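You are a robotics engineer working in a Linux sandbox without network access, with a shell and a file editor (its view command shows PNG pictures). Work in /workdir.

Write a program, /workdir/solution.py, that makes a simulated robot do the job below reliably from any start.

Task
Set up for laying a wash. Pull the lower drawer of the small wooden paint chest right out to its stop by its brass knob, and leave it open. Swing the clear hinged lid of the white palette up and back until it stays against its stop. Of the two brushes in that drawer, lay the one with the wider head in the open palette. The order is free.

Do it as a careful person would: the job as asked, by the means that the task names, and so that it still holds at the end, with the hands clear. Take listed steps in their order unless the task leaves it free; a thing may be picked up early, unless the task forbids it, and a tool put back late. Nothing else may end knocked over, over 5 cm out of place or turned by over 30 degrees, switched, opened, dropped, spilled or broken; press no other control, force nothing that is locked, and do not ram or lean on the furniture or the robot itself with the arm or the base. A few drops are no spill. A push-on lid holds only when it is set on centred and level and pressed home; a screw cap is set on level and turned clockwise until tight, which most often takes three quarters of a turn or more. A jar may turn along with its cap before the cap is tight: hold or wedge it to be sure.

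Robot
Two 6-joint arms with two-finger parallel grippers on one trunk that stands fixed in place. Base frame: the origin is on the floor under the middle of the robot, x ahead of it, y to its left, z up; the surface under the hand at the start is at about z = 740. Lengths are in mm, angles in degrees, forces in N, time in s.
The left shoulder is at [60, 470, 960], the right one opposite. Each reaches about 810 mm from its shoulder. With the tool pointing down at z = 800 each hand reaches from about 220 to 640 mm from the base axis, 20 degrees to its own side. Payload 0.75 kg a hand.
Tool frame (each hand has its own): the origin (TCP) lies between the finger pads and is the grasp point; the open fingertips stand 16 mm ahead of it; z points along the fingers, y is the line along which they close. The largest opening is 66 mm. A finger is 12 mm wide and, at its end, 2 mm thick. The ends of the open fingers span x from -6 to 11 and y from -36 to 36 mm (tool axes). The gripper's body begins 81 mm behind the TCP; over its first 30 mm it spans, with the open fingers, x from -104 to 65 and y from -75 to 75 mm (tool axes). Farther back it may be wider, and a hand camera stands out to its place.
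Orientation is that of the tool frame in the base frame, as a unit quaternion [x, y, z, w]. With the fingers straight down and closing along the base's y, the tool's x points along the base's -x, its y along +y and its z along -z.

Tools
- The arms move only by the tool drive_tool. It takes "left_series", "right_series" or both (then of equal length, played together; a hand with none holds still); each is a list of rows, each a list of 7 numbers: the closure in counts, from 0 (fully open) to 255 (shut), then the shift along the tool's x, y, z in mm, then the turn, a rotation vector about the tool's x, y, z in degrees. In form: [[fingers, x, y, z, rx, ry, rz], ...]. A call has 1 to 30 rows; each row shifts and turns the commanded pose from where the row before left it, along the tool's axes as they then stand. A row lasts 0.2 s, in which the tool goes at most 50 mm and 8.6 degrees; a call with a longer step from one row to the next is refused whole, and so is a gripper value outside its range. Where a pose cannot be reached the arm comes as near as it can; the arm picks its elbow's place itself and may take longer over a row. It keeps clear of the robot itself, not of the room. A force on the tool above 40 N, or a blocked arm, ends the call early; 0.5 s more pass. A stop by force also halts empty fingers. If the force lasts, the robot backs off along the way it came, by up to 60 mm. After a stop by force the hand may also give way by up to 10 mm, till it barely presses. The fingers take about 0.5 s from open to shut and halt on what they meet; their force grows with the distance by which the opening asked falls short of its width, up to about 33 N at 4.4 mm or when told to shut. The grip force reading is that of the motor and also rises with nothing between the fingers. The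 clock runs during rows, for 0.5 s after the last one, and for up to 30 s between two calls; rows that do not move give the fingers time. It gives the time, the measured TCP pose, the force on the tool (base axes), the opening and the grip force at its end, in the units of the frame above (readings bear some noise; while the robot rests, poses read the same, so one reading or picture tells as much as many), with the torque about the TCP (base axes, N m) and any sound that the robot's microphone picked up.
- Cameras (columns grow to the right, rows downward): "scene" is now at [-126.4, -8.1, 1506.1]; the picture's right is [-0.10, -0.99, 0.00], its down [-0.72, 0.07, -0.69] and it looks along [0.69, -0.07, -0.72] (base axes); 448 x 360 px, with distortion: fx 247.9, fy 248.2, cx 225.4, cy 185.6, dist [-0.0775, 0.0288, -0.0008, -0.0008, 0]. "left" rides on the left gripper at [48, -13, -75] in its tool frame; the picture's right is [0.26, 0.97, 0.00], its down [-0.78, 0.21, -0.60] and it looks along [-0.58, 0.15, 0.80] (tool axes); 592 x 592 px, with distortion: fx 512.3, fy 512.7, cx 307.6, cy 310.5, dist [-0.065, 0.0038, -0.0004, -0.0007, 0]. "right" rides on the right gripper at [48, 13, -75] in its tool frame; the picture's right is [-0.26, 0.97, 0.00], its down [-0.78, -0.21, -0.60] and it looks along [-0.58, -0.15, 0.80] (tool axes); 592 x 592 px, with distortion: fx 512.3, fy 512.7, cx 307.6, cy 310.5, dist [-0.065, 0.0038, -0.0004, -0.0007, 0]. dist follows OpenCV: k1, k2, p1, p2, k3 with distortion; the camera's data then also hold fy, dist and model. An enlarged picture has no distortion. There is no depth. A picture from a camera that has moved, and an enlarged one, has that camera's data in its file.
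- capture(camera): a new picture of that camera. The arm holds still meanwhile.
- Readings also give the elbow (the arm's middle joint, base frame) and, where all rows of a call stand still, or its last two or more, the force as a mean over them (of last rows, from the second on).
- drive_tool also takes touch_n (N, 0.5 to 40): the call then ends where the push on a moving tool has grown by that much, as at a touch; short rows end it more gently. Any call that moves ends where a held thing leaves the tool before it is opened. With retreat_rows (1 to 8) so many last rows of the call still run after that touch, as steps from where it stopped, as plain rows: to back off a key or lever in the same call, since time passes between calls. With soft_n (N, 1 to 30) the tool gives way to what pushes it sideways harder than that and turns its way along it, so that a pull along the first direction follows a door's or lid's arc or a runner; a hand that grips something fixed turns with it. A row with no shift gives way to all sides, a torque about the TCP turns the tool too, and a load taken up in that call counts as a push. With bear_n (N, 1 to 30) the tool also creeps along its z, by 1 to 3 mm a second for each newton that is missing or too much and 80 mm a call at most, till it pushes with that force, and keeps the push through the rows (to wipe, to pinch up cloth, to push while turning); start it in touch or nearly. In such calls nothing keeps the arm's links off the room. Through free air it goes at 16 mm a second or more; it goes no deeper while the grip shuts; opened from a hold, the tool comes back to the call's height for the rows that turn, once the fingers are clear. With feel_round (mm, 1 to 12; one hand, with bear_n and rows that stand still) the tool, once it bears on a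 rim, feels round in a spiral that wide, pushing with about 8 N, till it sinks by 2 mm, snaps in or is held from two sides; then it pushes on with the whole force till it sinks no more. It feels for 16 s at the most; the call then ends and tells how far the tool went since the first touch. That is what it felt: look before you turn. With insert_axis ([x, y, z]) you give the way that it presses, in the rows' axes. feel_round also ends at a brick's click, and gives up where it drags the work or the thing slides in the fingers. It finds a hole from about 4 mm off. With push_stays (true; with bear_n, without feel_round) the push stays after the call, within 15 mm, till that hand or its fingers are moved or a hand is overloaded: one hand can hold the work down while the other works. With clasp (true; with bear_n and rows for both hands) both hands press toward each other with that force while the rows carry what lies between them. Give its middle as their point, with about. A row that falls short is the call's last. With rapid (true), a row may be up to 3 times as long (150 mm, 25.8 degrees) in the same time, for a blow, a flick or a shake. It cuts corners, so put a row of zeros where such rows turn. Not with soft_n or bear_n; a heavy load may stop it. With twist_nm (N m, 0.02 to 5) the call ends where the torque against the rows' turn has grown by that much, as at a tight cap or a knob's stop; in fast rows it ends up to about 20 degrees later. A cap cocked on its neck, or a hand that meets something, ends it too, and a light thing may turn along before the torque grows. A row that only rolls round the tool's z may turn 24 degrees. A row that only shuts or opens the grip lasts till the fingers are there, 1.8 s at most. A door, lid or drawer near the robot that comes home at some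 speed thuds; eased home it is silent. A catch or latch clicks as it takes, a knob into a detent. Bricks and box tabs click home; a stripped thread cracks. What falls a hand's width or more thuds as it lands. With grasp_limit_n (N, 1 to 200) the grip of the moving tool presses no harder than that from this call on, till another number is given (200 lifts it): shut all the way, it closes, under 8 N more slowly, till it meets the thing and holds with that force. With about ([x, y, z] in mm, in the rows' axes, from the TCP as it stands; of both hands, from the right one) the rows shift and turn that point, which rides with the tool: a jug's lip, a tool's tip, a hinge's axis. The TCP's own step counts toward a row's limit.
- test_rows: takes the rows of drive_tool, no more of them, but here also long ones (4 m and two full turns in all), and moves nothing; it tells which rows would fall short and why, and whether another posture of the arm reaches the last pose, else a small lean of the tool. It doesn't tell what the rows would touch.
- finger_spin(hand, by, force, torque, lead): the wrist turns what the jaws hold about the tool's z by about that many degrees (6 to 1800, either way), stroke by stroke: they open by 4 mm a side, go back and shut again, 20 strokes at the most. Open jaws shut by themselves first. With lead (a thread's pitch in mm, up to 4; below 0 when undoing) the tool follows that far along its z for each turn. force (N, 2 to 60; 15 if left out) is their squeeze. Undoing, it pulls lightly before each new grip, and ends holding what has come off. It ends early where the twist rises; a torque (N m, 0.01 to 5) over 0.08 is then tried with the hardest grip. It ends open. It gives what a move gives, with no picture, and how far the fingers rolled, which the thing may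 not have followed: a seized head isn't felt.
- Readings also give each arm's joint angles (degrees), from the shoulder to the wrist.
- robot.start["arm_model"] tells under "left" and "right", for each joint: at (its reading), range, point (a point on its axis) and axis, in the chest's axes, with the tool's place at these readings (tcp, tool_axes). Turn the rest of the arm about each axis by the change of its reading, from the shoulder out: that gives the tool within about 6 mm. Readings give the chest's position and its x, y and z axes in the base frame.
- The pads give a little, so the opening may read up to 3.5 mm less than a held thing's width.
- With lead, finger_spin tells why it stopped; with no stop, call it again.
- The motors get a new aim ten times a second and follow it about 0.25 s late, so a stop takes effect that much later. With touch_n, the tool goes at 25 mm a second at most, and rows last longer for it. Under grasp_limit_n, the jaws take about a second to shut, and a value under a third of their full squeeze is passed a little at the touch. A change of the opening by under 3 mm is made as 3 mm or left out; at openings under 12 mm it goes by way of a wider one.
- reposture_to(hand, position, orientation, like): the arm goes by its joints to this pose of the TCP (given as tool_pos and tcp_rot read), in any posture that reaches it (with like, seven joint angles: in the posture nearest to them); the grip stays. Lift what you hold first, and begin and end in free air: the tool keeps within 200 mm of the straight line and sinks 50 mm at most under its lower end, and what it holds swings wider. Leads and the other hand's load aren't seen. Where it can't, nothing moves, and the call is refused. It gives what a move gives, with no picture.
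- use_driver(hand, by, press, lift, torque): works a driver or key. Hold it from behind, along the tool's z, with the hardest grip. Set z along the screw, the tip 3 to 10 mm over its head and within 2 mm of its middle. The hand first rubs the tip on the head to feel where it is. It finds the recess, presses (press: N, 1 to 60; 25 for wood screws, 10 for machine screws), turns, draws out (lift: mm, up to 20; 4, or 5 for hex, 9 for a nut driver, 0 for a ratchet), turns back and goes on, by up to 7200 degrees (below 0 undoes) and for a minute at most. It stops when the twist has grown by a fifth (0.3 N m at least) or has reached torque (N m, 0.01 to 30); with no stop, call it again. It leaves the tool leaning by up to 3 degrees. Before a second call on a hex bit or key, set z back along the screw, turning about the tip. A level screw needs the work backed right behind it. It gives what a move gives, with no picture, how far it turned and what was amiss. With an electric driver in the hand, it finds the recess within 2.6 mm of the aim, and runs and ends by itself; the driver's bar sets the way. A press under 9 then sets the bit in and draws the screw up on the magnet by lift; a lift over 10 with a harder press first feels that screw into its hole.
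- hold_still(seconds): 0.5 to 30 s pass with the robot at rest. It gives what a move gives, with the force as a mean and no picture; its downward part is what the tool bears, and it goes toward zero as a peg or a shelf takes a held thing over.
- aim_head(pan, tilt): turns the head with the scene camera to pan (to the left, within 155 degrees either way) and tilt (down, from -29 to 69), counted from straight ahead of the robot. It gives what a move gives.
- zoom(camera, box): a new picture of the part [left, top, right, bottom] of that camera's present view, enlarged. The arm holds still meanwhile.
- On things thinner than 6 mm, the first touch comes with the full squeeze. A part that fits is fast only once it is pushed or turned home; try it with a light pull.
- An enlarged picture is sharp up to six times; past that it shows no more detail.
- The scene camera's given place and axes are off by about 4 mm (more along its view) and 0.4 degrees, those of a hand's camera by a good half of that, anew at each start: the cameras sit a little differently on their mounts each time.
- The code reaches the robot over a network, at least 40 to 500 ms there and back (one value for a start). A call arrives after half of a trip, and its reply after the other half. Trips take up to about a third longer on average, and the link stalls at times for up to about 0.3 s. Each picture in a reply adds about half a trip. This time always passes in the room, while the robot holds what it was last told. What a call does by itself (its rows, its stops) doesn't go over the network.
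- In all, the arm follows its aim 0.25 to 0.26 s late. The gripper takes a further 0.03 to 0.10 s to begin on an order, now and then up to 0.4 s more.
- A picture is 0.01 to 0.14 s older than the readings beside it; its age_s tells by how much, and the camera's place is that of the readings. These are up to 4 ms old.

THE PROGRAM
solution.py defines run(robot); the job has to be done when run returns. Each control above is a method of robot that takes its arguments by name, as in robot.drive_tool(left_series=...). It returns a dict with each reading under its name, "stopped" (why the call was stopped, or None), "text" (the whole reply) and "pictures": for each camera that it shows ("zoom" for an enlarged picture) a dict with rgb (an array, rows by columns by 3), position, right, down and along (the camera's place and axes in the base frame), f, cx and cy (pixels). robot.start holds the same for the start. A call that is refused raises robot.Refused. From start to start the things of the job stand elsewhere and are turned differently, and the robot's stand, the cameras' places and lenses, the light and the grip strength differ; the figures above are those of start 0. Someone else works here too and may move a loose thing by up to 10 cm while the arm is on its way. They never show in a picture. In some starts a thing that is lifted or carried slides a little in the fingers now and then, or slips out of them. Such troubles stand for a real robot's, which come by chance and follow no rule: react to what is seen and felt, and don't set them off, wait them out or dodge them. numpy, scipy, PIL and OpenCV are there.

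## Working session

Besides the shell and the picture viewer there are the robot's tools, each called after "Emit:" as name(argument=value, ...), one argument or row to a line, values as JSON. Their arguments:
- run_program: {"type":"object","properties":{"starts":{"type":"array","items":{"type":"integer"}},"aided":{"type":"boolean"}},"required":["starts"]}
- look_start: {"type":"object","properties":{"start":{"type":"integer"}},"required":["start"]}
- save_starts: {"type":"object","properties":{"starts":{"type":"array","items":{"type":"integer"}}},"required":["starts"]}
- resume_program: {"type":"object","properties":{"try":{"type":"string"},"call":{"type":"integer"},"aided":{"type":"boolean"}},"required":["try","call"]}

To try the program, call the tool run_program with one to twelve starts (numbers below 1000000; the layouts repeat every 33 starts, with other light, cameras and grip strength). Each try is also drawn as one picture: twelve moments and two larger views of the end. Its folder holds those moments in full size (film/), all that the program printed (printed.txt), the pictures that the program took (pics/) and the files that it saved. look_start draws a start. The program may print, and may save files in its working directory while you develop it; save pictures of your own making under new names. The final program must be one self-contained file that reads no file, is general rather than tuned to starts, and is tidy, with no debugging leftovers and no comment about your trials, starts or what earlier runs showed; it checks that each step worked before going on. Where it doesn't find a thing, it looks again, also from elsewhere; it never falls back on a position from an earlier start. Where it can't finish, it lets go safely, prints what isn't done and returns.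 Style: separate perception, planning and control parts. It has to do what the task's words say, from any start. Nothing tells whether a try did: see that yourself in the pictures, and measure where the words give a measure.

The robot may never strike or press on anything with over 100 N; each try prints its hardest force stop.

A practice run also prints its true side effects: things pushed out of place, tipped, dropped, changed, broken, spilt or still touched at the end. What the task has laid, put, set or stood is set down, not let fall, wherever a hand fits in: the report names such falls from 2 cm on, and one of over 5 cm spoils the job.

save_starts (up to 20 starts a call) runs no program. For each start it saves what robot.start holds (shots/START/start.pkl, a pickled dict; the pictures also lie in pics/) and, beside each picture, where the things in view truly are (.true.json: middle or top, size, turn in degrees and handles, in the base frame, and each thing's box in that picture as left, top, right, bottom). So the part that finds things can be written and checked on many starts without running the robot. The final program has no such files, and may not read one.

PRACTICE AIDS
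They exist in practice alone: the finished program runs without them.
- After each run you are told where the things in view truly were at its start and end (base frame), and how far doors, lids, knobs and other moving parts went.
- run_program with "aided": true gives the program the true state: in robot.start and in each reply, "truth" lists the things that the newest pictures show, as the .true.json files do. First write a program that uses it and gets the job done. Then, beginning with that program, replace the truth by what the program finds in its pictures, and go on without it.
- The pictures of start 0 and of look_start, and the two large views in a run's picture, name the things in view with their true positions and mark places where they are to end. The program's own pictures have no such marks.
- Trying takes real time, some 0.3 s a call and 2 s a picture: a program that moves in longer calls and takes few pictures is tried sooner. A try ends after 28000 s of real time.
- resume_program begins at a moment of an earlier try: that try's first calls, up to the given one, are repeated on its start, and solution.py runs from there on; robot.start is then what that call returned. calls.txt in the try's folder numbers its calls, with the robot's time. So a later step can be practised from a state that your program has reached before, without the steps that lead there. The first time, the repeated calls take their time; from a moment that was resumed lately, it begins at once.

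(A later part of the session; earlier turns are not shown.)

```bash
cd /workdir && cat src/4_job.py
```

```text
# ======================================================================================
# The job
# ======================================================================================

HEAD_POSES = ((5, 52), (35, 55), (-25, 52), (5, 40))
PRY_FORCE = 20.0
HARDEST_PRY = 38.0
SHOVE_FORCE = 5.0
FLOOR_FORCE = 5.0
NEARLY_OUT = DRAWER_TRAVEL - 15
MOST_TROUBLES = 20


class Job:
    """Looks at the scene, does the next step that is missing, and looks again."""

    def __init__(self, robot):
        self.motion = Motion(robot)
        self.arms = self.motion.arms
        self.eyes = Eyes(robot)
        self.pry_force = PRY_FORCE
        self.palette = self.home = self.chest = self.board = self.paints = self.veiled = self.brush = None
        self.holder = self.grip = self.stop_seen = None
        self.lid_angle = self.travel = self.press_down = self.shoves = 0
        self.unlatched = self.pulled = False
        self.narrow = []

    # ---- getting about ----

    @property
    def models(self):
        return {name: arm.model for name, arm in self.arms.items()}

    def other(self, arm):
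        return next(other for other in self.arms.values() if other is not arm)

    def furniture(self):
        return furniture(self.chest, self.travel)

    def things(self):
        return TRUNK if self.home is None else [*self.furniture(), *palette_boxes(self.palette, self.lid_angle)]

    def obstacles(self, arm):
        return [*ROOM, *self.things(), *arm_boxes(self.other(arm).model, self.other(arm).joints)]

    def go(self, arm, joints):
        load = place(np.linalg.inv(self.grip), BRUSH_OUTLINE) if arm is self.holder else NO_LOAD
        for waypoint in plan_transit(arm.model, arm.joints, joints, arm.width, self.obstacles(arm), load)[1:]:
            self.motion.follow({arm.name: waypoint}, 28)

    def begin(self, move, opening=None):
        if move.score == -np.inf:
            raise Trouble("the next move is out of reach")
        if opening is not None:
            self.motion.jaws(move.name, opening)
        self.go(self.arms[move.name], move.joints[0])

    def park(self):
        for arm in self.arms.values():
            if abs(arm.joints - parked(arm.model)).max() > 8:
                self.go(arm, parked(arm.model))

    def withdraw(self):
        """After a trouble, takes the fingers back from whatever they are at."""
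        if self.holder and not holds_brush(self.holder.width):
            self.holder = None
        for arm in self.arms.values():
            if arm is not self.holder and arm.opening == 0:
                self.motion.jaws(arm.name, arm.width + 14)
            for _ in range(3):
                with contextlib.suppress(Trouble):
                    escape = plan_escape(arm.model, arm.joints, arm.width, self.obstacles(arm))
                    self.motion.arrive({arm.name: escape}, 8, within=20)
                    break

    # ---- looking ----

    def palette_view(self, palette):
        return self.eyes.close_up(palette, (-135, -185, RIM_Z), (135, 185, RIM_Z))

    def paint_colours(self):
        return vividness(self.palette_view(self.palette), self.palette)

    def board_view(self):
        return self.eyes.close_up(self.chest, (-70, -130, BOARD_Z), (320, 270, BOARD_Z))

    def look_from_hand(self, spot):
        arm = self.other(self.holder) if self.holder else self.arms["left" if spot[1] > 0 else "right"]
        for joints in plan_looks(arm.model, spot, 330, self.obstacles(arm), 2):
            self.motion.jaws(arm.name, FULL_OPENING)
            self.go(arm, joints)
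            yield self.eyes.from_hand(arm)

    def find_palette(self):
        """Looks where the palette was, then at every light rectangle. Once known, it is told by its paints."""
        def guesses():
            if self.palette is not None:
                yield self.palette
            yield from light_rectangles(self.eyes.overview(), TRAY_HALF + 3, RIM_Z - 6)

        for guess in guesses():
            if self.paints is None:
                palette, share = fit_tray(self.palette_view(guess), guess)
            else:
                guess = track_paint(self.paints, self.palette_view(guess), guess)
                palette, share = (None, 0) if guess is None else fit_rim(self.palette_view(guess), guess, (6, 3))
            note("share", share, guess, palette)
            if share > 0.5:
                return palette
        raise Trouble("the palette is not to be seen")

    def find_chest(self):
        for board in light_rectangles(self.eyes.overview(), BOARD_HALF, BOARD_Z):
            guess = board @ shift(-BOARD_MIDDLE * X)
            chest = fit_chest(self.eyes.close_up(guess, (0, -200, TABLE_Z), (20, 200, BOARD_Z)), guess)
            if chest is not None:
                return chest
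        raise Trouble("the paint chest is not to be seen")

    def follow_chest(self):
        before, self.board = self.board, self.board_view()
        self.chest = track_chest(before, self.board, self.chest)

    def wide_brush(self, brushes, floor):
        """The wide one of the brushes on one floor, or None. Among the paints a ferrule cannot be measured,
        but no other brush than the one that was picked up can have got there."""
        if floor == DRAWER_FLOOR and len(brushes) > 1 and not self.narrow:
            self.narrow = brushes[1:]
        for brush in brushes:
            if (self.grip is not None if floor == TRAY_FLOOR else is_wide(brush)) and is_new(brush.frame, self.narrow):
                return brush.frame
        return None

    def find_brush(self):
        """Looks in the drawer and in the palette, from the head and then from a hand, and last over the table."""
        def from_head(spot):
            return [self.eyes.close_up(shift(spot), (-170, -190, 0), (170, 190, 0))]

        likely = [place(self.chest, [-50, 0, DRAWER_FLOOR]), place(self.palette, TRAY_FLOOR * Z)]
        table = place(self.chest @ TABLE_EDGE, points(*grid((120, 320), (200, 0, 400, -200, 600)), TABLE_Z))
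        for spots, look in ((likely, from_head), (likely, self.look_from_hand), (table, from_head)):
            for spot in spots:
                for view in look(spot):
                    brushes = [brush for brush in find_brushes(view, shift(spot + HANDLE_RADIUS * Z), 200)
                               if floor_at(brush.frame[:3, 3], self.palette, self.chest) == spot[2]]
                    note("brush", spot[2], *[[b.frame, b.width] for b in brushes])
                    wide = self.wide_brush(brushes, spot[2])
                    if wide is not None:
                        return wide
        raise Trouble("the wide brush is not to be seen")

    def first_look(self):
        for pan, tilt in HEAD_POSES:
            self.eyes.turn(pan, tilt)
            with contextlib.suppress(Trouble):
                self.chest, self.palette = self.find_chest(), self.find_palette()
                self.home, self.paints = self.palette, paint_features(self.palette_view(self.palette), self.palette)
                return
        raise Trouble("the palette and the paint chest are not both to be seen")

    def survey(self):
        """Sees where everything is and how far the job has got."""
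        self.park()
        if self.home is None:
            self.first_look()
        self.palette = self.find_palette()
        if self.veiled is not None:
            self.lid_angle = LID_STOP if is_unveiled(self.paint_colours(), self.veiled) else 0.0
        if self.travel < 5:
            with contextlib.suppress(Trouble):
                self.chest = self.find_chest()
            self.board = self.board_view()
        else:
            self.follow_chest()
        self.travel = measure_travel(self.eyes.close_up(self.chest, (-200, -90, KNOB_Z), (40, 90, KNOB_Z)), self.chest)
        if self.pulled:
            self.stop_seen = self.stop_seen or self.travel
            self.pulled = self.travel > max(NEARLY_OUT, self.stop_seen - 4)
            note("stop", self.travel, self.stop_seen)
        note("survey", self.palette, self.chest, self.lid_angle, self.travel)
        self.brush = None
        if self.pulled and self.lid_angle and not self.holder:
            self.brush = self.find_brush()
            self.park()

    def calibrate(self):
        """Learns where the fingers of one arm truly are, from pictures of the palette."""
        arm = next(arm for arm in self.arms.values() if arm.model is arm.nominal)
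        looks = []
        for joints in plan_looks(arm.nominal, place(self.palette, RIM_Z * Z), 330, self.obstacles(arm), 6):
            self.go(arm, joints)
            looks.append((arm.joints, self.eyes.picture(arm.name)))
        self.park()
        self.confirm_palette()
        model, share = fit_arm(arm.name, looks, self.paints, self.palette)
        note("cal", share)
        if share < 0.55:
            raise Trouble(f"the {arm.name} hand's pictures of the palette do not agree")
        arm.model = model

    # ---- the palette ----

    def confirm_palette(self, within=5.0):
        """Makes sure that the tray lies level where it did; gives the little that it has shifted."""
        view = self.palette_view(self.palette)
        guess = track_paint(self.paints, view, self.palette)
        palette, share = fit_rim(view, self.palette) if guess is None else fit_rim(view, guess, (6, 3))
        note("confirm", share, mismatch(palette, self.palette), guess is not None and mismatch(guess, self.palette))
        if share < 0.25 or mismatch(palette, self.palette) > within or is_tipped(self.paints, view, palette):
            raise Trouble("the palette does not lie as it did")
        return (palette - self.palette)[:3, 3]

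    def approach(self, moves):
        for move in sorted(moves, key=score_of):
            self.begin(move, FULL_OPENING)
        self.confirm_palette()
        self.motion.arrive(at(moves, 1))
        self.confirm_palette()

    def squeeze(self, moves, stage, force, pace=4):
        """Both hands press toward each other while they go through a part of their moves."""
        paths = at(moves, stage)
        front, rear = (self.arms[name].model.tool(np.atleast_2d(path)[-1]) for name, path in paths.items())
        across = unit((rear - front)[:3, 3] * [1, 1, 0])
        self.motion.follow(paths, pace, dict(zip(paths, force * np.array([1.1 * across - 0.05 * Z, -0.9 * across]))))

    def clasp(self, moves, force):
        self.approach(moves)
        self.squeeze(moves, 2, 0.15 * force)
        self.motion.rest(moves[1].name)
        self.squeeze(moves, 2, force)

    def unclasp(self, moves, on, off, above):
        self.squeeze(moves, on, 0)
        self.motion.arrive(at(moves, off), 6, within=5)
        self.motion.arrive(at(moves, above), within=10)

    def worth_shoving(self, goal):
        """Each further shove toward a goal needs a better reason."""
        return mismatch(goal, self.palette) > 3 + 3 * self.shoves

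    def shove(self, goal):
        moves = plan_shove(self.models, self.palette, goal, self.furniture())
        note("shove", goal, moves)
        self.clasp(moves, SHOVE_FORCE)
        self.squeeze(moves, slice(3, -2), SHOVE_FORCE, 6)
        self.unclasp(moves, -3, -2, -1)
        self.shoves += 1

    def pry(self):
        """Undoes the catch. If the tray has risen with the lid, it is set down, and the next time is harder."""
        moves = plan_pry(self.models, self.palette, self.furniture(), self.pry_force)
        note("pry", moves, self.pry_force, [m.joints[2:-2, 2].min() for m in moves])
        try:
            self.clasp(moves, 0.6 * self.pry_force)
            self.squeeze(moves, 3, 0.9 * self.pry_force)
            self.squeeze(moves, 4, self.pry_force)
            self.squeeze(moves, 5, self.pry_force)
        except Overload:
            self.pry_force -= 3
            raise
        self.pry_force = min(self.pry_force + 8, HARDEST_PRY)
        self.squeeze(moves, 5, SHOVE_FORCE)
        self.unlatched, self.shoves = not is_tipped(self.paints, self.palette_view(self.palette), self.palette), 0
        if self.unlatched:
            self.unclasp(moves, -3, -2, -1)
        else:
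            self.unclasp(moves, [4, 3, 2], 1, 0)

    def unlatch(self):
        end = plan_open_place(self.models, self.palette, self.home, self.chest, self.furniture())
        spot = plan_pry_place(self.models, self.palette, end, self.chest, self.furniture(), self.pry_force)
        if self.worth_shoving(spot):
            self.shove(spot)
        else:
            self.pry()

    def swing(self):
        """Swings the lid to its stop. If the tray rises with it, the catch still holds: it is set down again."""
        moves = plan_swing(self.models, self.palette, self.furniture())
        note("swing", moves)
        if total(moves) == -np.inf:
            raise Trouble("no arm can follow the lid")
        lift, last = moves[:1], moves[-1:]
        self.veiled = self.paint_colours()
        self.approach(lift)
        self.unlatched = False
        self.motion.arrive(at(lift, 2), 6)
        for stage in (3, 4):
            self.motion.follow(at(lift, stage), 6)
            try:
                self.confirm_palette(16)
            except Trouble:
                self.motion.arrive(at(lift, slice(stage - 1, 0, -1)), 5, within=5)
                raise
        self.motion.follow(at(lift, slice(5, -1)), 10)
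        if len(moves) > 1:
            self.lid_angle = lid_angle_at(self.palette, self.arms[lift[0].name].tool) - 5
            with contextlib.suppress(Trouble):
                last = [displaced(self.models[last[0].name], last[0], self.confirm_palette(40))]
            self.begin(last[0], FULL_OPENING)
            self.motion.arrive(at(last, 1))
            self.motion.follow(at(last, slice(2, 6)), 8)
            self.motion.arrive(at(lift, -1), 8, within=10)
            self.motion.follow(at(last, slice(6, -1)), 10)
        self.lid_angle = LID_STOP
        self.motion.arrive(at(last, -1), 8, within=10)

    def open_up(self):
        """Makes room for the lid and the drawer if need be, and opens the one that had better come first."""
        spot = plan_open_place(self.models, self.palette, self.home, self.chest, self.furniture())
        if self.worth_shoving(spot):
            self.shove(spot)
        elif not self.pulled and plan_opening(self.models, self.palette, self.chest)[0]:
            self.pull()
        else:
            self.swing()

    # ---- the drawer ----

    def take_knob(self):
        move = plan_pull(self.models, self.chest, self.travel, [*TRUNK, *palette_boxes(self.palette, self.lid_angle)])
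        arm = self.arms[move.name]
        self.begin(move, KNOB_OPENING)
        self.motion.arrive(at([move], 0))
        expected = place(self.chest, [-self.travel, 0, KNOB_Z])
        knob = find_knob(self.eyes.from_hand(arm), expected)
        if knob is None:
            raise Trouble("the knob is not where it was")
        self.confirm_palette()
        move = displaced(arm.model, move, knob - expected)
        self.motion.arrive(at([move], 1), 7)
        if abs(self.motion.jaws(arm.name, 0) - KNOB_SIZE) > 5:
            raise Trouble("the fingers missed the knob")
        note("knob", move, knob - expected)
        return move

    def draw_to_stop(self, move):
        """Pulls until the light chest begins to come along, or the hand gets no farther.
        If the chest comes along early, the next pull bears down on the knob to keep it in place."""
        arm, chests, travels = self.arms[move.name], [self.chest], [self.travel]
        for stage in range(2, len(PULLS) + 1):
            self.motion.follow(at([move], stage), 8, {arm.name: -self.press_down * Z})
            self.follow_chest()
            self.travel = -place(np.linalg.inv(self.chest), arm.tool[:3, 3])[0]
            travels.append(self.travel)
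            note("pulling", stage, self.travel, mismatch(self.chest, chests[0]), arm.width)
            if self.travel < NEARLY_OUT:
                chests.append(self.chest)
            elif mismatch(self.chest, chests[-1]) > 1.5 or (stage > 6 and self.travel - travels[-3] < 2):
                return
            if mismatch(self.chest, chests[0]) > 15:
                self.press_down += 8
                raise Trouble("the chest came along with its drawer")
        raise Trouble("the drawer has not come to its stop")

    def pull(self):
        """A drawer that was already out, and tears its knob from the fingers, is at its stop too."""
        move = self.take_knob()
        with contextlib.suppress(Slip) if self.travel > NEARLY_OUT else contextlib.nullcontext():
            self.draw_to_stop(move)
        self.motion.rest(move.name)
        self.motion.jaws(move.name, KNOB_OPENING)
        self.travel, self.pulled, self.stop_seen = DRAWER_TRAVEL, True, None
        self.motion.arrive(at([move], [-2, -1]), 8, within=10)

    # ---- the brush ----

    def check_hold(self, arm):
        note("hold", arm.name, arm.width)
        if not holds_brush(arm.width):
            raise Trouble("the brush is not between the fingers")

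    def pick(self):
        grip, move = plan_pick(self.models, self.brush, self.palette, self.things())
        arm = self.arms[move.name]
        self.begin(move, FULL_OPENING)
        self.motion.arrive(at([move], 0))
        aside = sight_handle(self.eyes.from_hand(arm), self.brush, station_of(grip))
        note("pick", move, aside)
        if aside is None:
            raise Trouble("the brush is not where it was")
        moves = [displaced(arm.model, move, aside * self.brush[:3, 1])]
        self.motion.jaws(arm.name, BRUSH_OPENING)
        self.motion.arrive(at(moves, [1, 2]), 8)
        self.motion.follow(at(moves, 3), 5, {arm.name: -FLOOR_FORCE * Z})
        note("floor", self.motion.miss(arm.name, moves[0].joints[3]))
        self.motion.jaws(arm.name, 0)
        self.check_hold(arm)
        self.holder, self.grip = arm, grip
        self.motion.follow(at(moves, [2, 1, 0]), 8)
        self.check_hold(arm)

    def confirm_grip(self):
        """Makes sure that the brush sits in the fingers as it did; if not, learns how it sits now."""
        tool = self.holder.tool
        grip = sight_grip(self.eyes.close_up(tool, (-130, 0, -110), (130, 0, 130)), tool, self.grip)
        note("grip", grip is not None and place(self.grip @ np.linalg.inv(grip), points([0, 70], 0, 0)).ravel())
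        if grip is not None and has_slid(self.grip, grip):
            self.grip = grip
            raise Trouble("the brush has slid in the fingers")

    def hand_over(self):
        giver, taker = self.holder, self.other(self.holder)
        grip, (give, take) = plan_meeting(giver.model, self.grip, taker.model, self.palette,
                                          self.eyes.wide.position, self.things())
        note("meet", give, take)
        self.begin(give)
        self.motion.arrive(at([give], 1))
        self.begin(take, KNOB_OPENING)
        self.check_hold(giver)
        self.confirm_grip()
        self.motion.arrive(at([take], 1), 7)
        if not holds_brush(self.motion.jaws(taker.name, 0)):
            self.leave()
            raise Trouble("the other hand missed the brush")
        self.holder, self.grip = taker, grip
        self.motion.jaws(giver.name, KNOB_OPENING)
        self.motion.arrive(at([give], 0), 8, within=10)
        self.go(giver, parked(giver.model))

    def set_down(self, move):
        self.check_hold(self.holder)
        self.motion.arrive(at([move], [1, 2]), 8)
        self.motion.arrive(at([move], 3), 5, within=5)
        note("down", self.motion.miss(move.name, move.joints[3]))
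        self.motion.jaws(move.name, BRUSH_OPENING)
        self.holder = None
        self.motion.arrive(at([move], [2, 1, 0]), 8, within=10)

    def move_brush(self):
        if not self.holder:
            self.pick()
        if plan_lay(self.holder.model, self.grip, self.palette, self.things()).score < EASY_SCORE:
            self.hand_over()
        move = plan_lay(self.holder.model, self.grip, self.palette, self.things())
        note("lay", move)
        self.begin(move)
        self.confirm_palette()
        self.set_down(move)

    # ---- the whole ----

    def missing(self):
        laid = self.brush is not None and lies_in_tray(self.brush, self.palette)
        parts = (("the lid is not open", self.lid_angle == LID_STOP), ("the drawer is not pulled out", self.pulled),
                 ("the wide brush is not in the palette", laid))
        return [text for text, done in parts if not done]

    def next_step(self):
        if any(arm.model is arm.nominal for arm in self.arms.values()):
            return self.calibrate
        if not self.lid_angle:
            return self.open_up if self.unlatched else self.unlatch
        return self.move_brush if self.pulled else self.pull

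    def leave(self):
        self.withdraw()
        if self.holder:
            move = plan_put_aside(self.holder.model, self.grip, self.chest, self.things())
            self.begin(move)
            self.set_down(move)
        self.park()


def run(robot):
    job = Job(robot)
    troubles = 0
    for _ in range(30):
        try:
            if troubles:
                job.withdraw()
            job.survey()
            if not job.missing() or troubles == MOST_TROUBLES:
                break
            job.next_step()()
        except (Trouble, robot.Refused) as trouble:
            print("Trouble:", trouble)
            note("TROUBLE", trouble)
            troubles += 1
            if troubles > MOST_TROUBLES:
                break
    with contextlib.suppress(Trouble, robot.Refused):
        job.leave()
    print("Not done: " + "; ".join(job.missing()) if job.missing() else "Done.")
```

```bash
cd /workdir; grep -n "note(" solution.py | head
```

```text
(no output)
```

Emit:
run_program(
  starts=[138,140,152,153,154,155,156,157,158,159,160,161],
)

```text
start 138: the program ran to its end; ended at 494 s after 271 calls; force stops 0; side effects: lower drawer was not taken as far as it goes; picture: runs/074_start138/film.png
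truly, at the start (base frame, mm): lower paint drawer middle [796.0, 385.0, 769.0], slid to 0.0 (shut 0.0, open 155.0); palette lid middle [290.0, 368.0, 784.0], turned to -0.0 degrees (shut 0.0, open 109.0); palette middle [291.0, 366.0, 756.0], turned 107.0 degrees
truly, at the end (base frame, mm): lower paint drawer middle [796.0, 385.0, 769.0], slid to 0.0 (shut 0.0, open 155.0); palette lid middle [291.0, 370.0, 784.0], turned to -0.0 degrees (shut 0.0, open 109.0); palette middle [292.0, 367.0, 756.0], turned 107.0 degrees; sponge middle [361.0, 813.0, 756.0]
truly, parts that move: lower paint drawer slides from 0 (shut) to 155 (open) mm: 0 at the start, 0 to 0 on the way, 0 at the end; palette lid turns from 0 (shut) to 109 (open) degrees: -0 at the start, -0 to -0 on the way, -0 at the end; upper paint drawer slides from 0 (shut) to 155 (open) mm: 0 at the start, 0 to 0 on the way, 0 at the end
Trouble: there is no place where the palette can stand open
Trouble: there is no place where the palette can stand open
Trouble: there is no place where the palette can stand open
Trouble: there is no place where the palette can stand open
Trouble: there is no place where the palette can stand open
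Trouble: there is no place where the palette can stand open
Trouble: there is no place where the palette can stand open
Trouble: there is no place where the palette can stand open
Trouble: there is no place where the palette can stand open
Trouble: there is no place where the palette can stand open
Trouble: there is no place where the palette can stand open
Trouble: there is no place where the palette can stand open
Trouble: there is no place where the palette can stand open
Trouble: there is no place where the palette can stand open
Trouble: there is no place where the palette can stand open
Trouble: there is no place where the palette can stand open
Trouble: there is no place where the palette can stand open
Trouble: there is no place where the palette can stand open
Trouble: there is no place where the palette can stand open
Trouble: there is no place where the palette can stand open
Not done: the lid is not open; the drawer is not pulled out; the wide brush is not in the palette

start 140: the program ran to its end; ended at 963 s after 337 calls; force stops 0; side effects: palette was pushed out of place; picture: runs/074_start140/film.png
truly, at the start (base frame, mm): lower paint drawer middle [734.0, -191.0, 769.0], slid to 0.0 (shut 0.0, open 155.0); palette lid middle [462.0, -12.0, 784.0], turned to -0.0 degrees (shut 0.0, open 109.0); palette middle [465.0, -11.0, 756.0], turned -174.0 degrees
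truly, at the end (base frame, mm): lower paint drawer middle [579.0, -206.0, 769.0], slid to 153.7 (shut 0.0, open 155.0); palette lid middle [569.0, 194.0, 853.0], turned to 109.0 degrees (shut 0.0, open 109.0); wide wash brush middle [397.0, 146.0, 752.0], turned 140.0 degrees; palette middle [400.0, 130.0, 756.0], turned -159.0 degrees
truly, parts that move: lower paint drawer slides from 0 (shut) to 155 (open) mm: 0 at the start, 0 to 155 on the way, 153.7 at the end; palette lid turns from 0 (shut) to 109 (open) degrees: -0 at the start, -0 to 109 on the way, 109 at the end; upper paint drawer slides from 0 (shut) to 155 (open) mm: 0 at the start, 0 to 0 on the way, 0 at the end
Trouble: a hand is held up on its way
Done.

start 152: the program ran to its end; ended at 926 s after 345 calls; force stops 0; side effects: none; picture: runs/074_start152/film.png
truly, at the start (base frame, mm): lower paint drawer middle [834.0, -241.0, 769.0], slid to 0.0 (shut 0.0, open 155.0); palette lid middle [451.0, 180.0, 784.0], turned to -0.0 degrees (shut 0.0, open 109.0); palette middle [448.0, 180.0, 756.0], turned -2.0 degrees
truly, at the end (base frame, mm): lower paint drawer middle [678.0, -255.0, 769.0], slid to 155.0 (shut 0.0, open 155.0); palette lid middle [285.0, 87.0, 853.0], turned to 109.0 degrees (shut 0.0, open 109.0); wide wash brush middle [464.0, 123.0, 752.0], turned -40.0 degrees; palette middle [456.0, 146.0, 756.0], turned 19.0 degrees
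truly, parts that move: lower paint drawer slides from 0 (shut) to 155 (open) mm: 0 at the start, 0 to 155 on the way, 155 at the end; palette lid turns from 0 (shut) to 109 (open) degrees: -0 at the start, -0 to 109 on the way, 109 at the end; upper paint drawer slides from 0 (shut) to 155 (open) mm: 0 at the start, 0 to 0 on the way, 0 at the end; easel frame turns from 0 (shut) to 7 (open) degrees: 0 at the start, 0 to 0 on the way, 0 at the end
Trouble: the palette does not lie as it did
Done.

start 153: the program ran to its end; ended at 785 s after 278 calls; force stops 0; side effects: none; picture: runs/074_start153/film.png
truly, at the start (base frame, mm): lower paint drawer middle [734.0, -241.0, 769.0], slid to 0.0 (shut 0.0, open 155.0); palette lid middle [374.0, -26.0, 784.0], turned to -0.0 degrees (shut 0.0, open 109.0); palette middle [371.0, -26.0, 756.0], turned 12.0 degrees
truly, at the end (base frame, mm): lower paint drawer middle [577.0, -256.0, 769.0], slid to 154.8 (shut 0.0, open 155.0); palette lid middle [179.0, -27.0, 853.0], turned to 109.0 degrees (shut 0.0, open 109.0); wide wash brush middle [359.0, -45.0, 751.0], turned -75.0 degrees; palette middle [359.0, -30.0, 756.0], turned -1.0 degrees
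truly, parts that move: lower paint drawer slides from 0 (shut) to 155 (open) mm: 0 at the start, 0 to 155 on the way, 154.8 at the end; palette lid turns from 0 (shut) to 109 (open) degrees: -0 at the start, -0 to 109 on the way, 109 at the end; upper paint drawer slides from 0 (shut) to 155 (open) mm: 0 at the start, 0 to 0 on the way, 0 at the end; dryer switch slides from 0 (shut) to 12 (open) mm: 0 at the start, 0 to 0 on the way, 0 at the end
Done.

start 154: the program ran to its end; ended at 681 s after 255 calls; force stops 0; side effects: none; picture: runs/074_start154/film.png
truly, at the start (base frame, mm): lower paint drawer middle [784.0, -191.0, 769.0], slid to 0.0 (shut 0.0, open 155.0); palette lid middle [394.0, 16.0, 784.0], turned to -0.0 degrees (shut 0.0, open 109.0); palette middle [396.0, 18.0, 756.0], turned -141.0 degrees
truly, at the end (base frame, mm): lower paint drawer middle [626.0, -206.0, 769.0], slid to 154.5 (shut 0.0, open 155.0); palette lid middle [471.0, 214.0, 853.0], turned to 109.0 degrees (shut 0.0, open 109.0); wide wash brush middle [363.0, 68.0, 750.0], turned -60.0 degrees; palette middle [381.0, 58.0, 756.0], turned -120.0 degrees
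truly, parts that move: lower paint drawer slides from 0 (shut) to 155 (open) mm: 0 at the start, 0 to 155 on the way, 154.5 at the end; palette lid turns from 0 (shut) to 109 (open) degrees: -0 at the start, -0 to 109 on the way, 109 at the end; upper paint drawer slides from 0 (shut) to 155 (open) mm: 0 at the start, 0 to 0 on the way, 0 at the end; bucket handle turns from -36 (shut) to 100 (open) degrees: -36 at the start, -36 to -36 on the way, -36 at the end
Done.

start 155: the program ran to its end; ended at 916 s after 324 calls; force stops 0; side effects: none; picture: runs/074_start155/film.png
truly, at the start (base frame, mm): lower paint drawer middle [735.0, -240.0, 769.0], slid to 0.0 (shut 0.0, open 155.0); palette lid middle [417.0, -8.0, 784.0], turned to -0.0 degrees (shut 0.0, open 109.0); palette middle [414.0, -7.0, 756.0], turned -11.0 degrees
truly, at the end (base frame, mm): lower paint drawer middle [582.0, -254.0, 769.0], slid to 152.7 (shut 0.0, open 155.0); palette lid middle [273.0, 142.0, 853.0], turned to 109.0 degrees (shut 0.0, open 109.0); wide wash brush middle [404.0, 21.0, 752.0], turned -97.0 degrees; palette middle [416.0, 31.0, 756.0], turned -38.0 degrees
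truly, parts that move: lower paint drawer slides from 0 (shut) to 155 (open) mm: 0 at the start, 0 to 155 on the way, 152.7 at the end; palette lid turns from 0 (shut) to 109 (open) degrees: -0 at the start, -0 to 109 on the way, 109 at the end; upper paint drawer slides from 0 (shut) to 155 (open) mm: 0 at the start, 0 to 0 on the way, 0 at the end; easel frame turns from 0 (shut) to 7 (open) degrees: 0 at the start, 0 to 0 on the way, 0 at the end; bucket handle turns from -36 (shut) to 100 (open) degrees: -36 at the start, -36 to -36 on the way, -36 at the end
Trouble: stopped in row 8 (right hand): the held thing left the tool; the commanded pose is now the measured one
Done.

start 156: the program ran to its end; ended at 440 s after 247 calls; force stops 0; side effects: lower drawer was not taken as far as it goes; picture: runs/074_start156/film.png
truly, at the start (base frame, mm): lower paint drawer middle [784.0, -241.0, 769.0], slid to 0.0 (shut 0.0, open 155.0); palette lid middle [406.0, 148.0, 784.0], turned to -0.0 degrees (shut 0.0, open 109.0); palette middle [407.0, 151.0, 756.0], turned -106.0 degrees
truly, at the end (base frame, mm): lower paint drawer middle [784.0, -241.0, 769.0], slid to 0.0 (shut 0.0, open 155.0); palette lid middle [406.0, 148.0, 784.0], turned to -0.0 degrees (shut 0.0, open 109.0); palette middle [407.0, 151.0, 756.0], turned -106.0 degrees
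truly, parts that move: lower paint drawer slides from 0 (shut) to 155 (open) mm: 0 at the start, 0 to 0 on the way, 0 at the end; palette lid turns from 0 (shut) to 109 (open) degrees: -0 at the start, -0 to -0 on the way, -0 at the end; upper paint drawer slides from 0 (shut) to 155 (open) mm: 0 at the start, 0 to 0 on the way, 0 at the end
Trouble: the hands cannot get at the palette's corners
Trouble: the hands cannot get at the palette's corners
Trouble: the hands cannot get at the palette's corners
Trouble: the hands cannot get at the palette's corners
Trouble: the hands cannot get at the palette's corners
Trouble: the hands cannot get at the palette's corners
Trouble: the hands cannot get at the palette's corners
Trouble: the hands cannot get at the palette's corners
Trouble: the hands cannot get at the palette's corners
Trouble: the hands cannot get at the palette's corners
Trouble: the hands cannot get at the palette's corners
Trouble: the hands cannot get at the palette's corners
Trouble: the hands cannot get at the palette's corners
Trouble: the hands cannot get at the palette's corners
Trouble: the hands cannot get at the palette's corners
Trouble: the hands cannot get at the palette's corners
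Trouble: the hands cannot get at the palette's corners
Trouble: the hands cannot get at the palette's corners
Trouble: the hands cannot get at the palette's corners
Trouble: the hands cannot get at the palette's corners
Not done: the lid is not open; the drawer is not pulled out; the wide brush is not in the palette

start 157: the program ran to its end; ended at 653 s after 249 calls; force stops 0; side effects: none; picture: runs/074_start157/film.png
truly, at the start (base frame, mm): lower paint drawer middle [784.0, -191.0, 769.0], slid to 0.0 (shut 0.0, open 155.0); palette lid middle [432.0, 18.0, 784.0], turned to -0.0 degrees (shut 0.0, open 109.0); palette middle [429.0, 17.0, 756.0], turned 27.0 degrees
truly, at the end (base frame, mm): lower paint drawer middle [627.0, -207.0, 769.0], slid to 154.6 (shut 0.0, open 155.0); palette lid middle [211.0, 4.0, 853.0], turned to 109.0 degrees (shut 0.0, open 109.0); wide wash brush middle [393.0, -5.0, 750.0], turned -119.0 degrees; palette middle [391.0, 14.0, 756.0], turned 3.0 degrees
truly, parts that move: lower paint drawer slides from 0 (shut) to 155 (open) mm: 0 at the start, 0 to 155 on the way, 154.6 at the end; palette lid turns from 0 (shut) to 109 (open) degrees: -0 at the start, -0 to 109 on the way, 109 at the end; upper paint drawer slides from 0 (shut) to 155 (open) mm: 0 at the start, 0 to 0 on the way, 0 at the end
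Done.

start 158: the program ran to its end; ended at 884 s after 296 calls; force stops 0; side effects: none; picture: runs/074_start158/film.png
truly, at the start (base frame, mm): lower paint drawer middle [784.0, -241.0, 769.0], slid to 0.0 (shut 0.0, open 155.0); palette lid middle [391.0, -38.0, 784.0], turned to -0.0 degrees (shut 0.0, open 109.0); palette middle [391.0, -35.0, 756.0], turned -90.0 degrees
truly, at the end (base frame, mm): lower paint drawer middle [629.0, -255.0, 769.0], slid to 154.3 (shut 0.0, open 155.0); palette lid middle [410.0, 143.0, 853.0], turned to 109.0 degrees (shut 0.0, open 109.0); wide wash brush middle [338.0, -34.0, 750.0], turned 16.0 degrees; palette middle [366.0, -32.0, 756.0], turned -104.0 degrees
truly, parts that move: lower paint drawer slides from 0 (shut) to 155 (open) mm: 0 at the start, 0 to 155 on the way, 154.3 at the end; palette lid turns from 0 (shut) to 109 (open) degrees: -0 at the start, -0 to 109 on the way, 109 at the end; upper paint drawer slides from 0 (shut) to 155 (open) mm: 0 at the start, 0 to 0 on the way, 0 at the end; bucket handle turns from -36 (shut) to 100 (open) degrees: -36 at the start, -36 to -36 on the way, -36 at the end
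Done.

start 159: the program ran to its end; ended at 738 s after 258 calls; force stops 0; side effects: none; picture: runs/074_start159/film.png
truly, at the start (base frame, mm): lower paint drawer middle [735.0, -240.0, 769.0], slid to 0.0 (shut 0.0, open 155.0); palette lid middle [401.0, 205.0, 784.0], turned to -0.0 degrees (shut 0.0, open 109.0); palette middle [403.0, 207.0, 756.0], turned -142.0 degrees
truly, at the end (base frame, mm): lower paint drawer middle [577.0, -255.0, 769.0], slid to 152.7 (shut 0.0, open 155.0); palette lid middle [544.0, 318.0, 853.0], turned to 109.0 degrees (shut 0.0, open 109.0); wide wash brush middle [396.0, 220.0, 750.0], turned 144.0 degrees; palette middle [401.0, 207.0, 756.0], turned -142.0 degrees
truly, parts that move: lower paint drawer slides from 0 (shut) to 155 (open) mm: 0 at the start, 0 to 155 on the way, 152.7 at the end; palette lid turns from 0 (shut) to 109 (open) degrees: -0 at the start, -0 to 109 on the way, 109 at the end; upper paint drawer slides from 0 (shut) to 155 (open) mm: 0 at the start, 0 to 0 on the way, 0 at the end; easel frame turns from 0 (shut) to 7 (open) degrees: 0 at the start, 0 to 0 on the way, 0 at the end
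Done.

start 160: the program ran to its end; ended at 912 s after 327 calls; force stops 1, the hardest at 40 N; side effects: none; picture: runs/074_start160/film.png
truly, at the start (base frame, mm): lower paint drawer middle [784.0, -191.0, 769.0], slid to 0.0 (shut 0.0, open 155.0); palette lid middle [407.0, 170.0, 784.0], turned to -0.0 degrees (shut 0.0, open 109.0); palette middle [410.0, 170.0, 756.0], turned 174.0 degrees
truly, at the end (base frame, mm): lower paint drawer middle [629.0, -204.0, 769.0], slid to 153.8 (shut 0.0, open 155.0); palette lid middle [578.0, 229.0, 853.0], turned to 109.0 degrees (shut 0.0, open 109.0); wide wash brush middle [406.0, 183.0, 752.0], turned 139.0 degrees; palette middle [408.0, 169.0, 756.0], turned -161.0 degrees
truly, parts that move: lower paint drawer slides from 0 (shut) to 155 (open) mm: 0 at the start, 0 to 155 on the way, 153.8 at the end; palette lid turns from 0 (shut) to 109 (open) degrees: -0 at the start, -0 to 109 on the way, 109 at the end; upper paint drawer slides from 0 (shut) to 155 (open) mm: 0 at the start, 0 to 0 on the way, 0 at the end
Trouble: stopped in row 13 (right hand): the force on the tool passed its limit at 40 N (the readings are from after the stop); the commanded pose is now the measured one
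Done.

start 161: the program ran to its end; ended at 841 s after 272 calls; force stops 0; side effects: none; picture: runs/074_start161/film.png
truly, at the start (base frame, mm): lower paint drawer middle [784.0, -241.0, 769.0], slid to 0.0 (shut 0.0, open 155.0); palette lid middle [476.0, 153.0, 784.0], turned to -0.0 degrees (shut 0.0, open 109.0); palette middle [475.0, 156.0, 756.0], turned -65.0 degrees
truly, at the end (base frame, mm): lower paint drawer middle [628.0, -255.0, 769.0], slid to 154.4 (shut 0.0, open 155.0); palette lid middle [402.0, 323.0, 853.0], turned to 109.0 degrees (shut 0.0, open 109.0); wide wash brush middle [455.0, 146.0, 750.0], turned 173.0 degrees; palette middle [476.0, 159.0, 756.0], turned -66.0 degrees
truly, parts that move: lower paint drawer slides from 0 (shut) to 155 (open) mm: 0 at the start, 0 to 155 on the way, 154.4 at the end; palette lid turns from 0 (shut) to 109 (open) degrees: -0 at the start, -0 to 109 on the way, 109 at the end; upper paint drawer slides from 0 (shut) to 155 (open) mm: 0 at the start, 0 to 0 on the way, 0 at the end
Done.
```

```bash
cd /workdir; cat src/0_geometry.py
```

```text
"""Set up for laying a wash: open the palette and the lower drawer, lay the wide brush in the palette.

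The parts are geometry, perception, planning, control and the job itself.
Lengths are in mm, angles in degrees, forces in N; poses are 4 x 4 matrices in the base frame.
"""
import contextlib
import itertools
from collections import namedtuple

import cv2
import numpy as np
from scipy import ndimage
from scipy.optimize import least_squares
from scipy.spatial.transform import Rotation

# ======================================================================================
# Geometry: the shapes of the things and of the arms
# ======================================================================================

TABLE_Z = 740.0

# Palette frame: origin under the tray's middle, x toward the lid's tab, z as in the base frame.
TRAY_HALF = np.array([107.0, 156.0])
TRAY_FLOOR = 744.0
TRAY_TOP = 773.0
RIM_HALF = np.array([105.5, 154.3])
RIM_Z = 771.0
DIVIDER_Y = 122.0
LID_HALF = np.array([112.0, 161.0])
LID_Z = (775.0, 787.0)
TAB_X = 127.0
HINGE = np.array([-113.0, 0.0, 753.0])
LID_STOP = 109.0

# Chest frame: origin under the lower knob of the shut chest, x into the chest.
KNOB_Z = 781.0
UPPER_KNOB_Z = 847.0
KNOB_SIZE = 21.2
CHEST_FRONT = 19.0
BOARD_HALF = np.array([122.5, 192.5])
BOARD_MIDDLE = 128.0
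BOARD_Z = 892.0
DRAWER_TRAVEL = 155.0
DRAWER_FLOOR = 756.0

# Brush frame: origin in the middle of the handle, x toward the head.
HANDLE_HALF = 74.0
HANDLE_RADIUS = 6.0
HANDLE_SHAPE = ((-HANDLE_HALF, 30.0, HANDLE_HALF), (4.5, 11.0, 8.5))
BRUSH_END = 136.0
WIDE_HEAD = 30.0

SIDES = {"left": 1.0, "right": -1.0}
FULL_OPENING = 66.0
TIP = 16.0
JOINT_LOW = np.array([-175.0, -104, 2, -175, -105, -175])
JOINT_HIGH = np.array([175.0, 70, 178, 175, 126, 175])
X, Y, Z = np.eye(3)


class Trouble(Exception):
    """A step did not work."""


def norm(v):
    return np.linalg.norm(v, axis=-1)


def unit(v):
    return v / norm(v)[..., None]


def wrap(angle):
    return (angle + 180.0) % 360.0 - 180.0


def azimuth(v):
    return np.degrees(np.arctan2(v[..., 1], v[..., 0]))


def points(x, y, z):
    return np.stack(np.broadcast_arrays(x, y, z), -1).astype(float)


def grid(*values):
    """Every combination of the values, one array for each argument."""
    return np.array(list(itertools.product(*values)), float).T


def spin(axis, angle):
    a = np.radians(np.asarray(angle, float))[..., None, None]
    k = np.cross(np.eye(3), axis)
    return np.eye(3) + np.sin(a) * k + (1 - np.cos(a)) * (k @ k)


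def pose(rot=np.eye(3), pos=np.zeros(3)):
    pos = np.asarray(pos, float)
    out = np.zeros(np.broadcast_shapes(rot.shape[:-2], pos.shape[:-1]) + (4, 4))
    out[..., :3, :3], out[..., :3, 3], out[..., 3, 3] = rot, pos, 1.0
    return out


def shift(by):
    return pose(pos=by)


def flat_pose(x, y, yaw):
    return pose(spin(Z, yaw), points(x, y, 0.0))


def yaw_of(frame):
    return azimuth(frame[..., :3, 0])


def turned_about(point, rot):
    return shift(point) @ pose(rot) @ shift(-point)


def small_turn(degrees):
    return Rotation.from_rotvec(np.radians(degrees)).as_matrix()


def turn_between(a, b):
    """The rotation vector that takes pose a to pose b, in a's axes."""
    return np.degrees(Rotation.from_matrix(a[:3, :3].T @ b[:3, :3]).as_rotvec())


def place(frame, local):
    """Points given in a frame, in the base frame."""
    return (frame[..., :3, :3] @ np.asarray(local, float)[..., None])[..., 0] + frame[..., :3, 3]


def apart(a, b):
    """How far two poses of a thing differ: distance, and difference in heading."""
    return norm(a[..., :2, 3] - b[..., :2, 3]), abs(wrap(yaw_of(a) - yaw_of(b)))


def mismatch(a, b):
    """About how far the corners of a thing the size of the palette differ between two poses."""
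    distance, turn = apart(a, b)
    return distance + 3 * turn


def blend(a, b, count):
    turn = turn_between(a, b)
    return np.array([pose(a[:3, :3] @ small_turn(turn * t), a[:3, 3] + (b - a)[:3, 3] * t)
                     for t in np.linspace(0, 1, count)])


def tool_rot(heading, dip, roll=0.0):
    """Fingers pointing along a heading and dipped below level; without roll the jaws close level."""
    return spin(Z, heading) @ spin(Y, dip) @ spin(X, roll) @ spin(Y, 90.0)


class ArmModel:
    """Kinematics of one arm. Its errors are six joint offsets, a shift of the shoulder,
    and a shift and a turn of the hand camera on its mount."""

    UPPER = np.array([59.55, 0.0, 300.0])
    FORE = 300.0
    HAND = 199.8

    def __init__(self, name, errors=np.zeros(15)):
        side = SIDES[name]
        self.name = name
        self.offsets = errors[:6]
        self.signs = np.array([-side, 1, 1, -side, 1, -side])
        self.shoulder = np.array([60.0, 470.0 * side, 960.0]) + errors[6:9]
        self.lens = np.array([48.0, -13.0 * side, -75.0])
        self.gaze = np.array([-0.58, 0.15 * side, 0.80])
        self.mount = shift(errors[9:12]) @ turned_about(self.lens, small_turn(errors[12:]))

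    def links(self, joints):
        """Tool pose, elbow and wrist at these joint readings."""
        a = np.moveaxis((joints + self.offsets) * self.signs, -1, 0)
        rot = spin(Z, a[0]) @ spin(Y, a[1])
        elbow = self.shoulder + rot @ self.UPPER
        rot = rot @ spin(Y, a[2] - 90)
        wrist = elbow + rot[..., 0] * self.FORE
        rot = rot @ spin(X, a[3]) @ spin(Y, a[4]) @ spin(X, a[5])
        return pose(rot @ spin(Y, 90), wrist + rot[..., 0] * self.HAND), elbow, wrist

    def tool(self, joints):
        return self.links(joints)[0]

    def solve(self, tool, bend):
        """Joint readings for tool poses, with the wrist bent one way (1) or the other (-1); NaN out of reach."""
        wrist = tool[..., :3, 3] - self.HAND * tool[..., :3, 2] - self.shoulder
        upper, out, span = norm(self.UPPER), norm(wrist[..., :2]), norm(wrist)
        span = np.where((span < upper + self.FORE - 3) & (span > 150), span, np.nan)
        rise = np.arctan2(wrist[..., 2], out) + np.arccos((upper**2 + span**2 - self.FORE**2) / (2 * upper * span))
        fall = np.degrees(np.arctan2(upper * np.sin(rise) - wrist[..., 2], out - upper * np.cos(rise)))
        lean = np.degrees(np.arctan2(self.UPPER[2], self.UPPER[0]) - rise)
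        m = spin(Y, -fall) @ spin(Z, -azimuth(wrist)) @ tool[..., :3, :3] @ spin(Y, -90)
        hand = np.degrees([np.arctan2(bend * m[..., 1, 0], -bend * m[..., 2, 0]),
                           bend * np.arccos(np.clip(m[..., 0, 0], -1, 1)),
                           np.arctan2(bend * m[..., 0, 1], bend * m[..., 0, 2])])
        return np.stack([azimuth(wrist), lean, fall - lean + 90, *hand], -1) * self.signs - self.offsets

    def levers(self, joints):
        """How far the fingertips go for a degree of each joint (6 x 3)."""
        tips = place(self.tool(joints + 0.01 * np.eye(7, 6)), TIP * Z)
        return (tips[:6] - tips[6]) / 0.01
```

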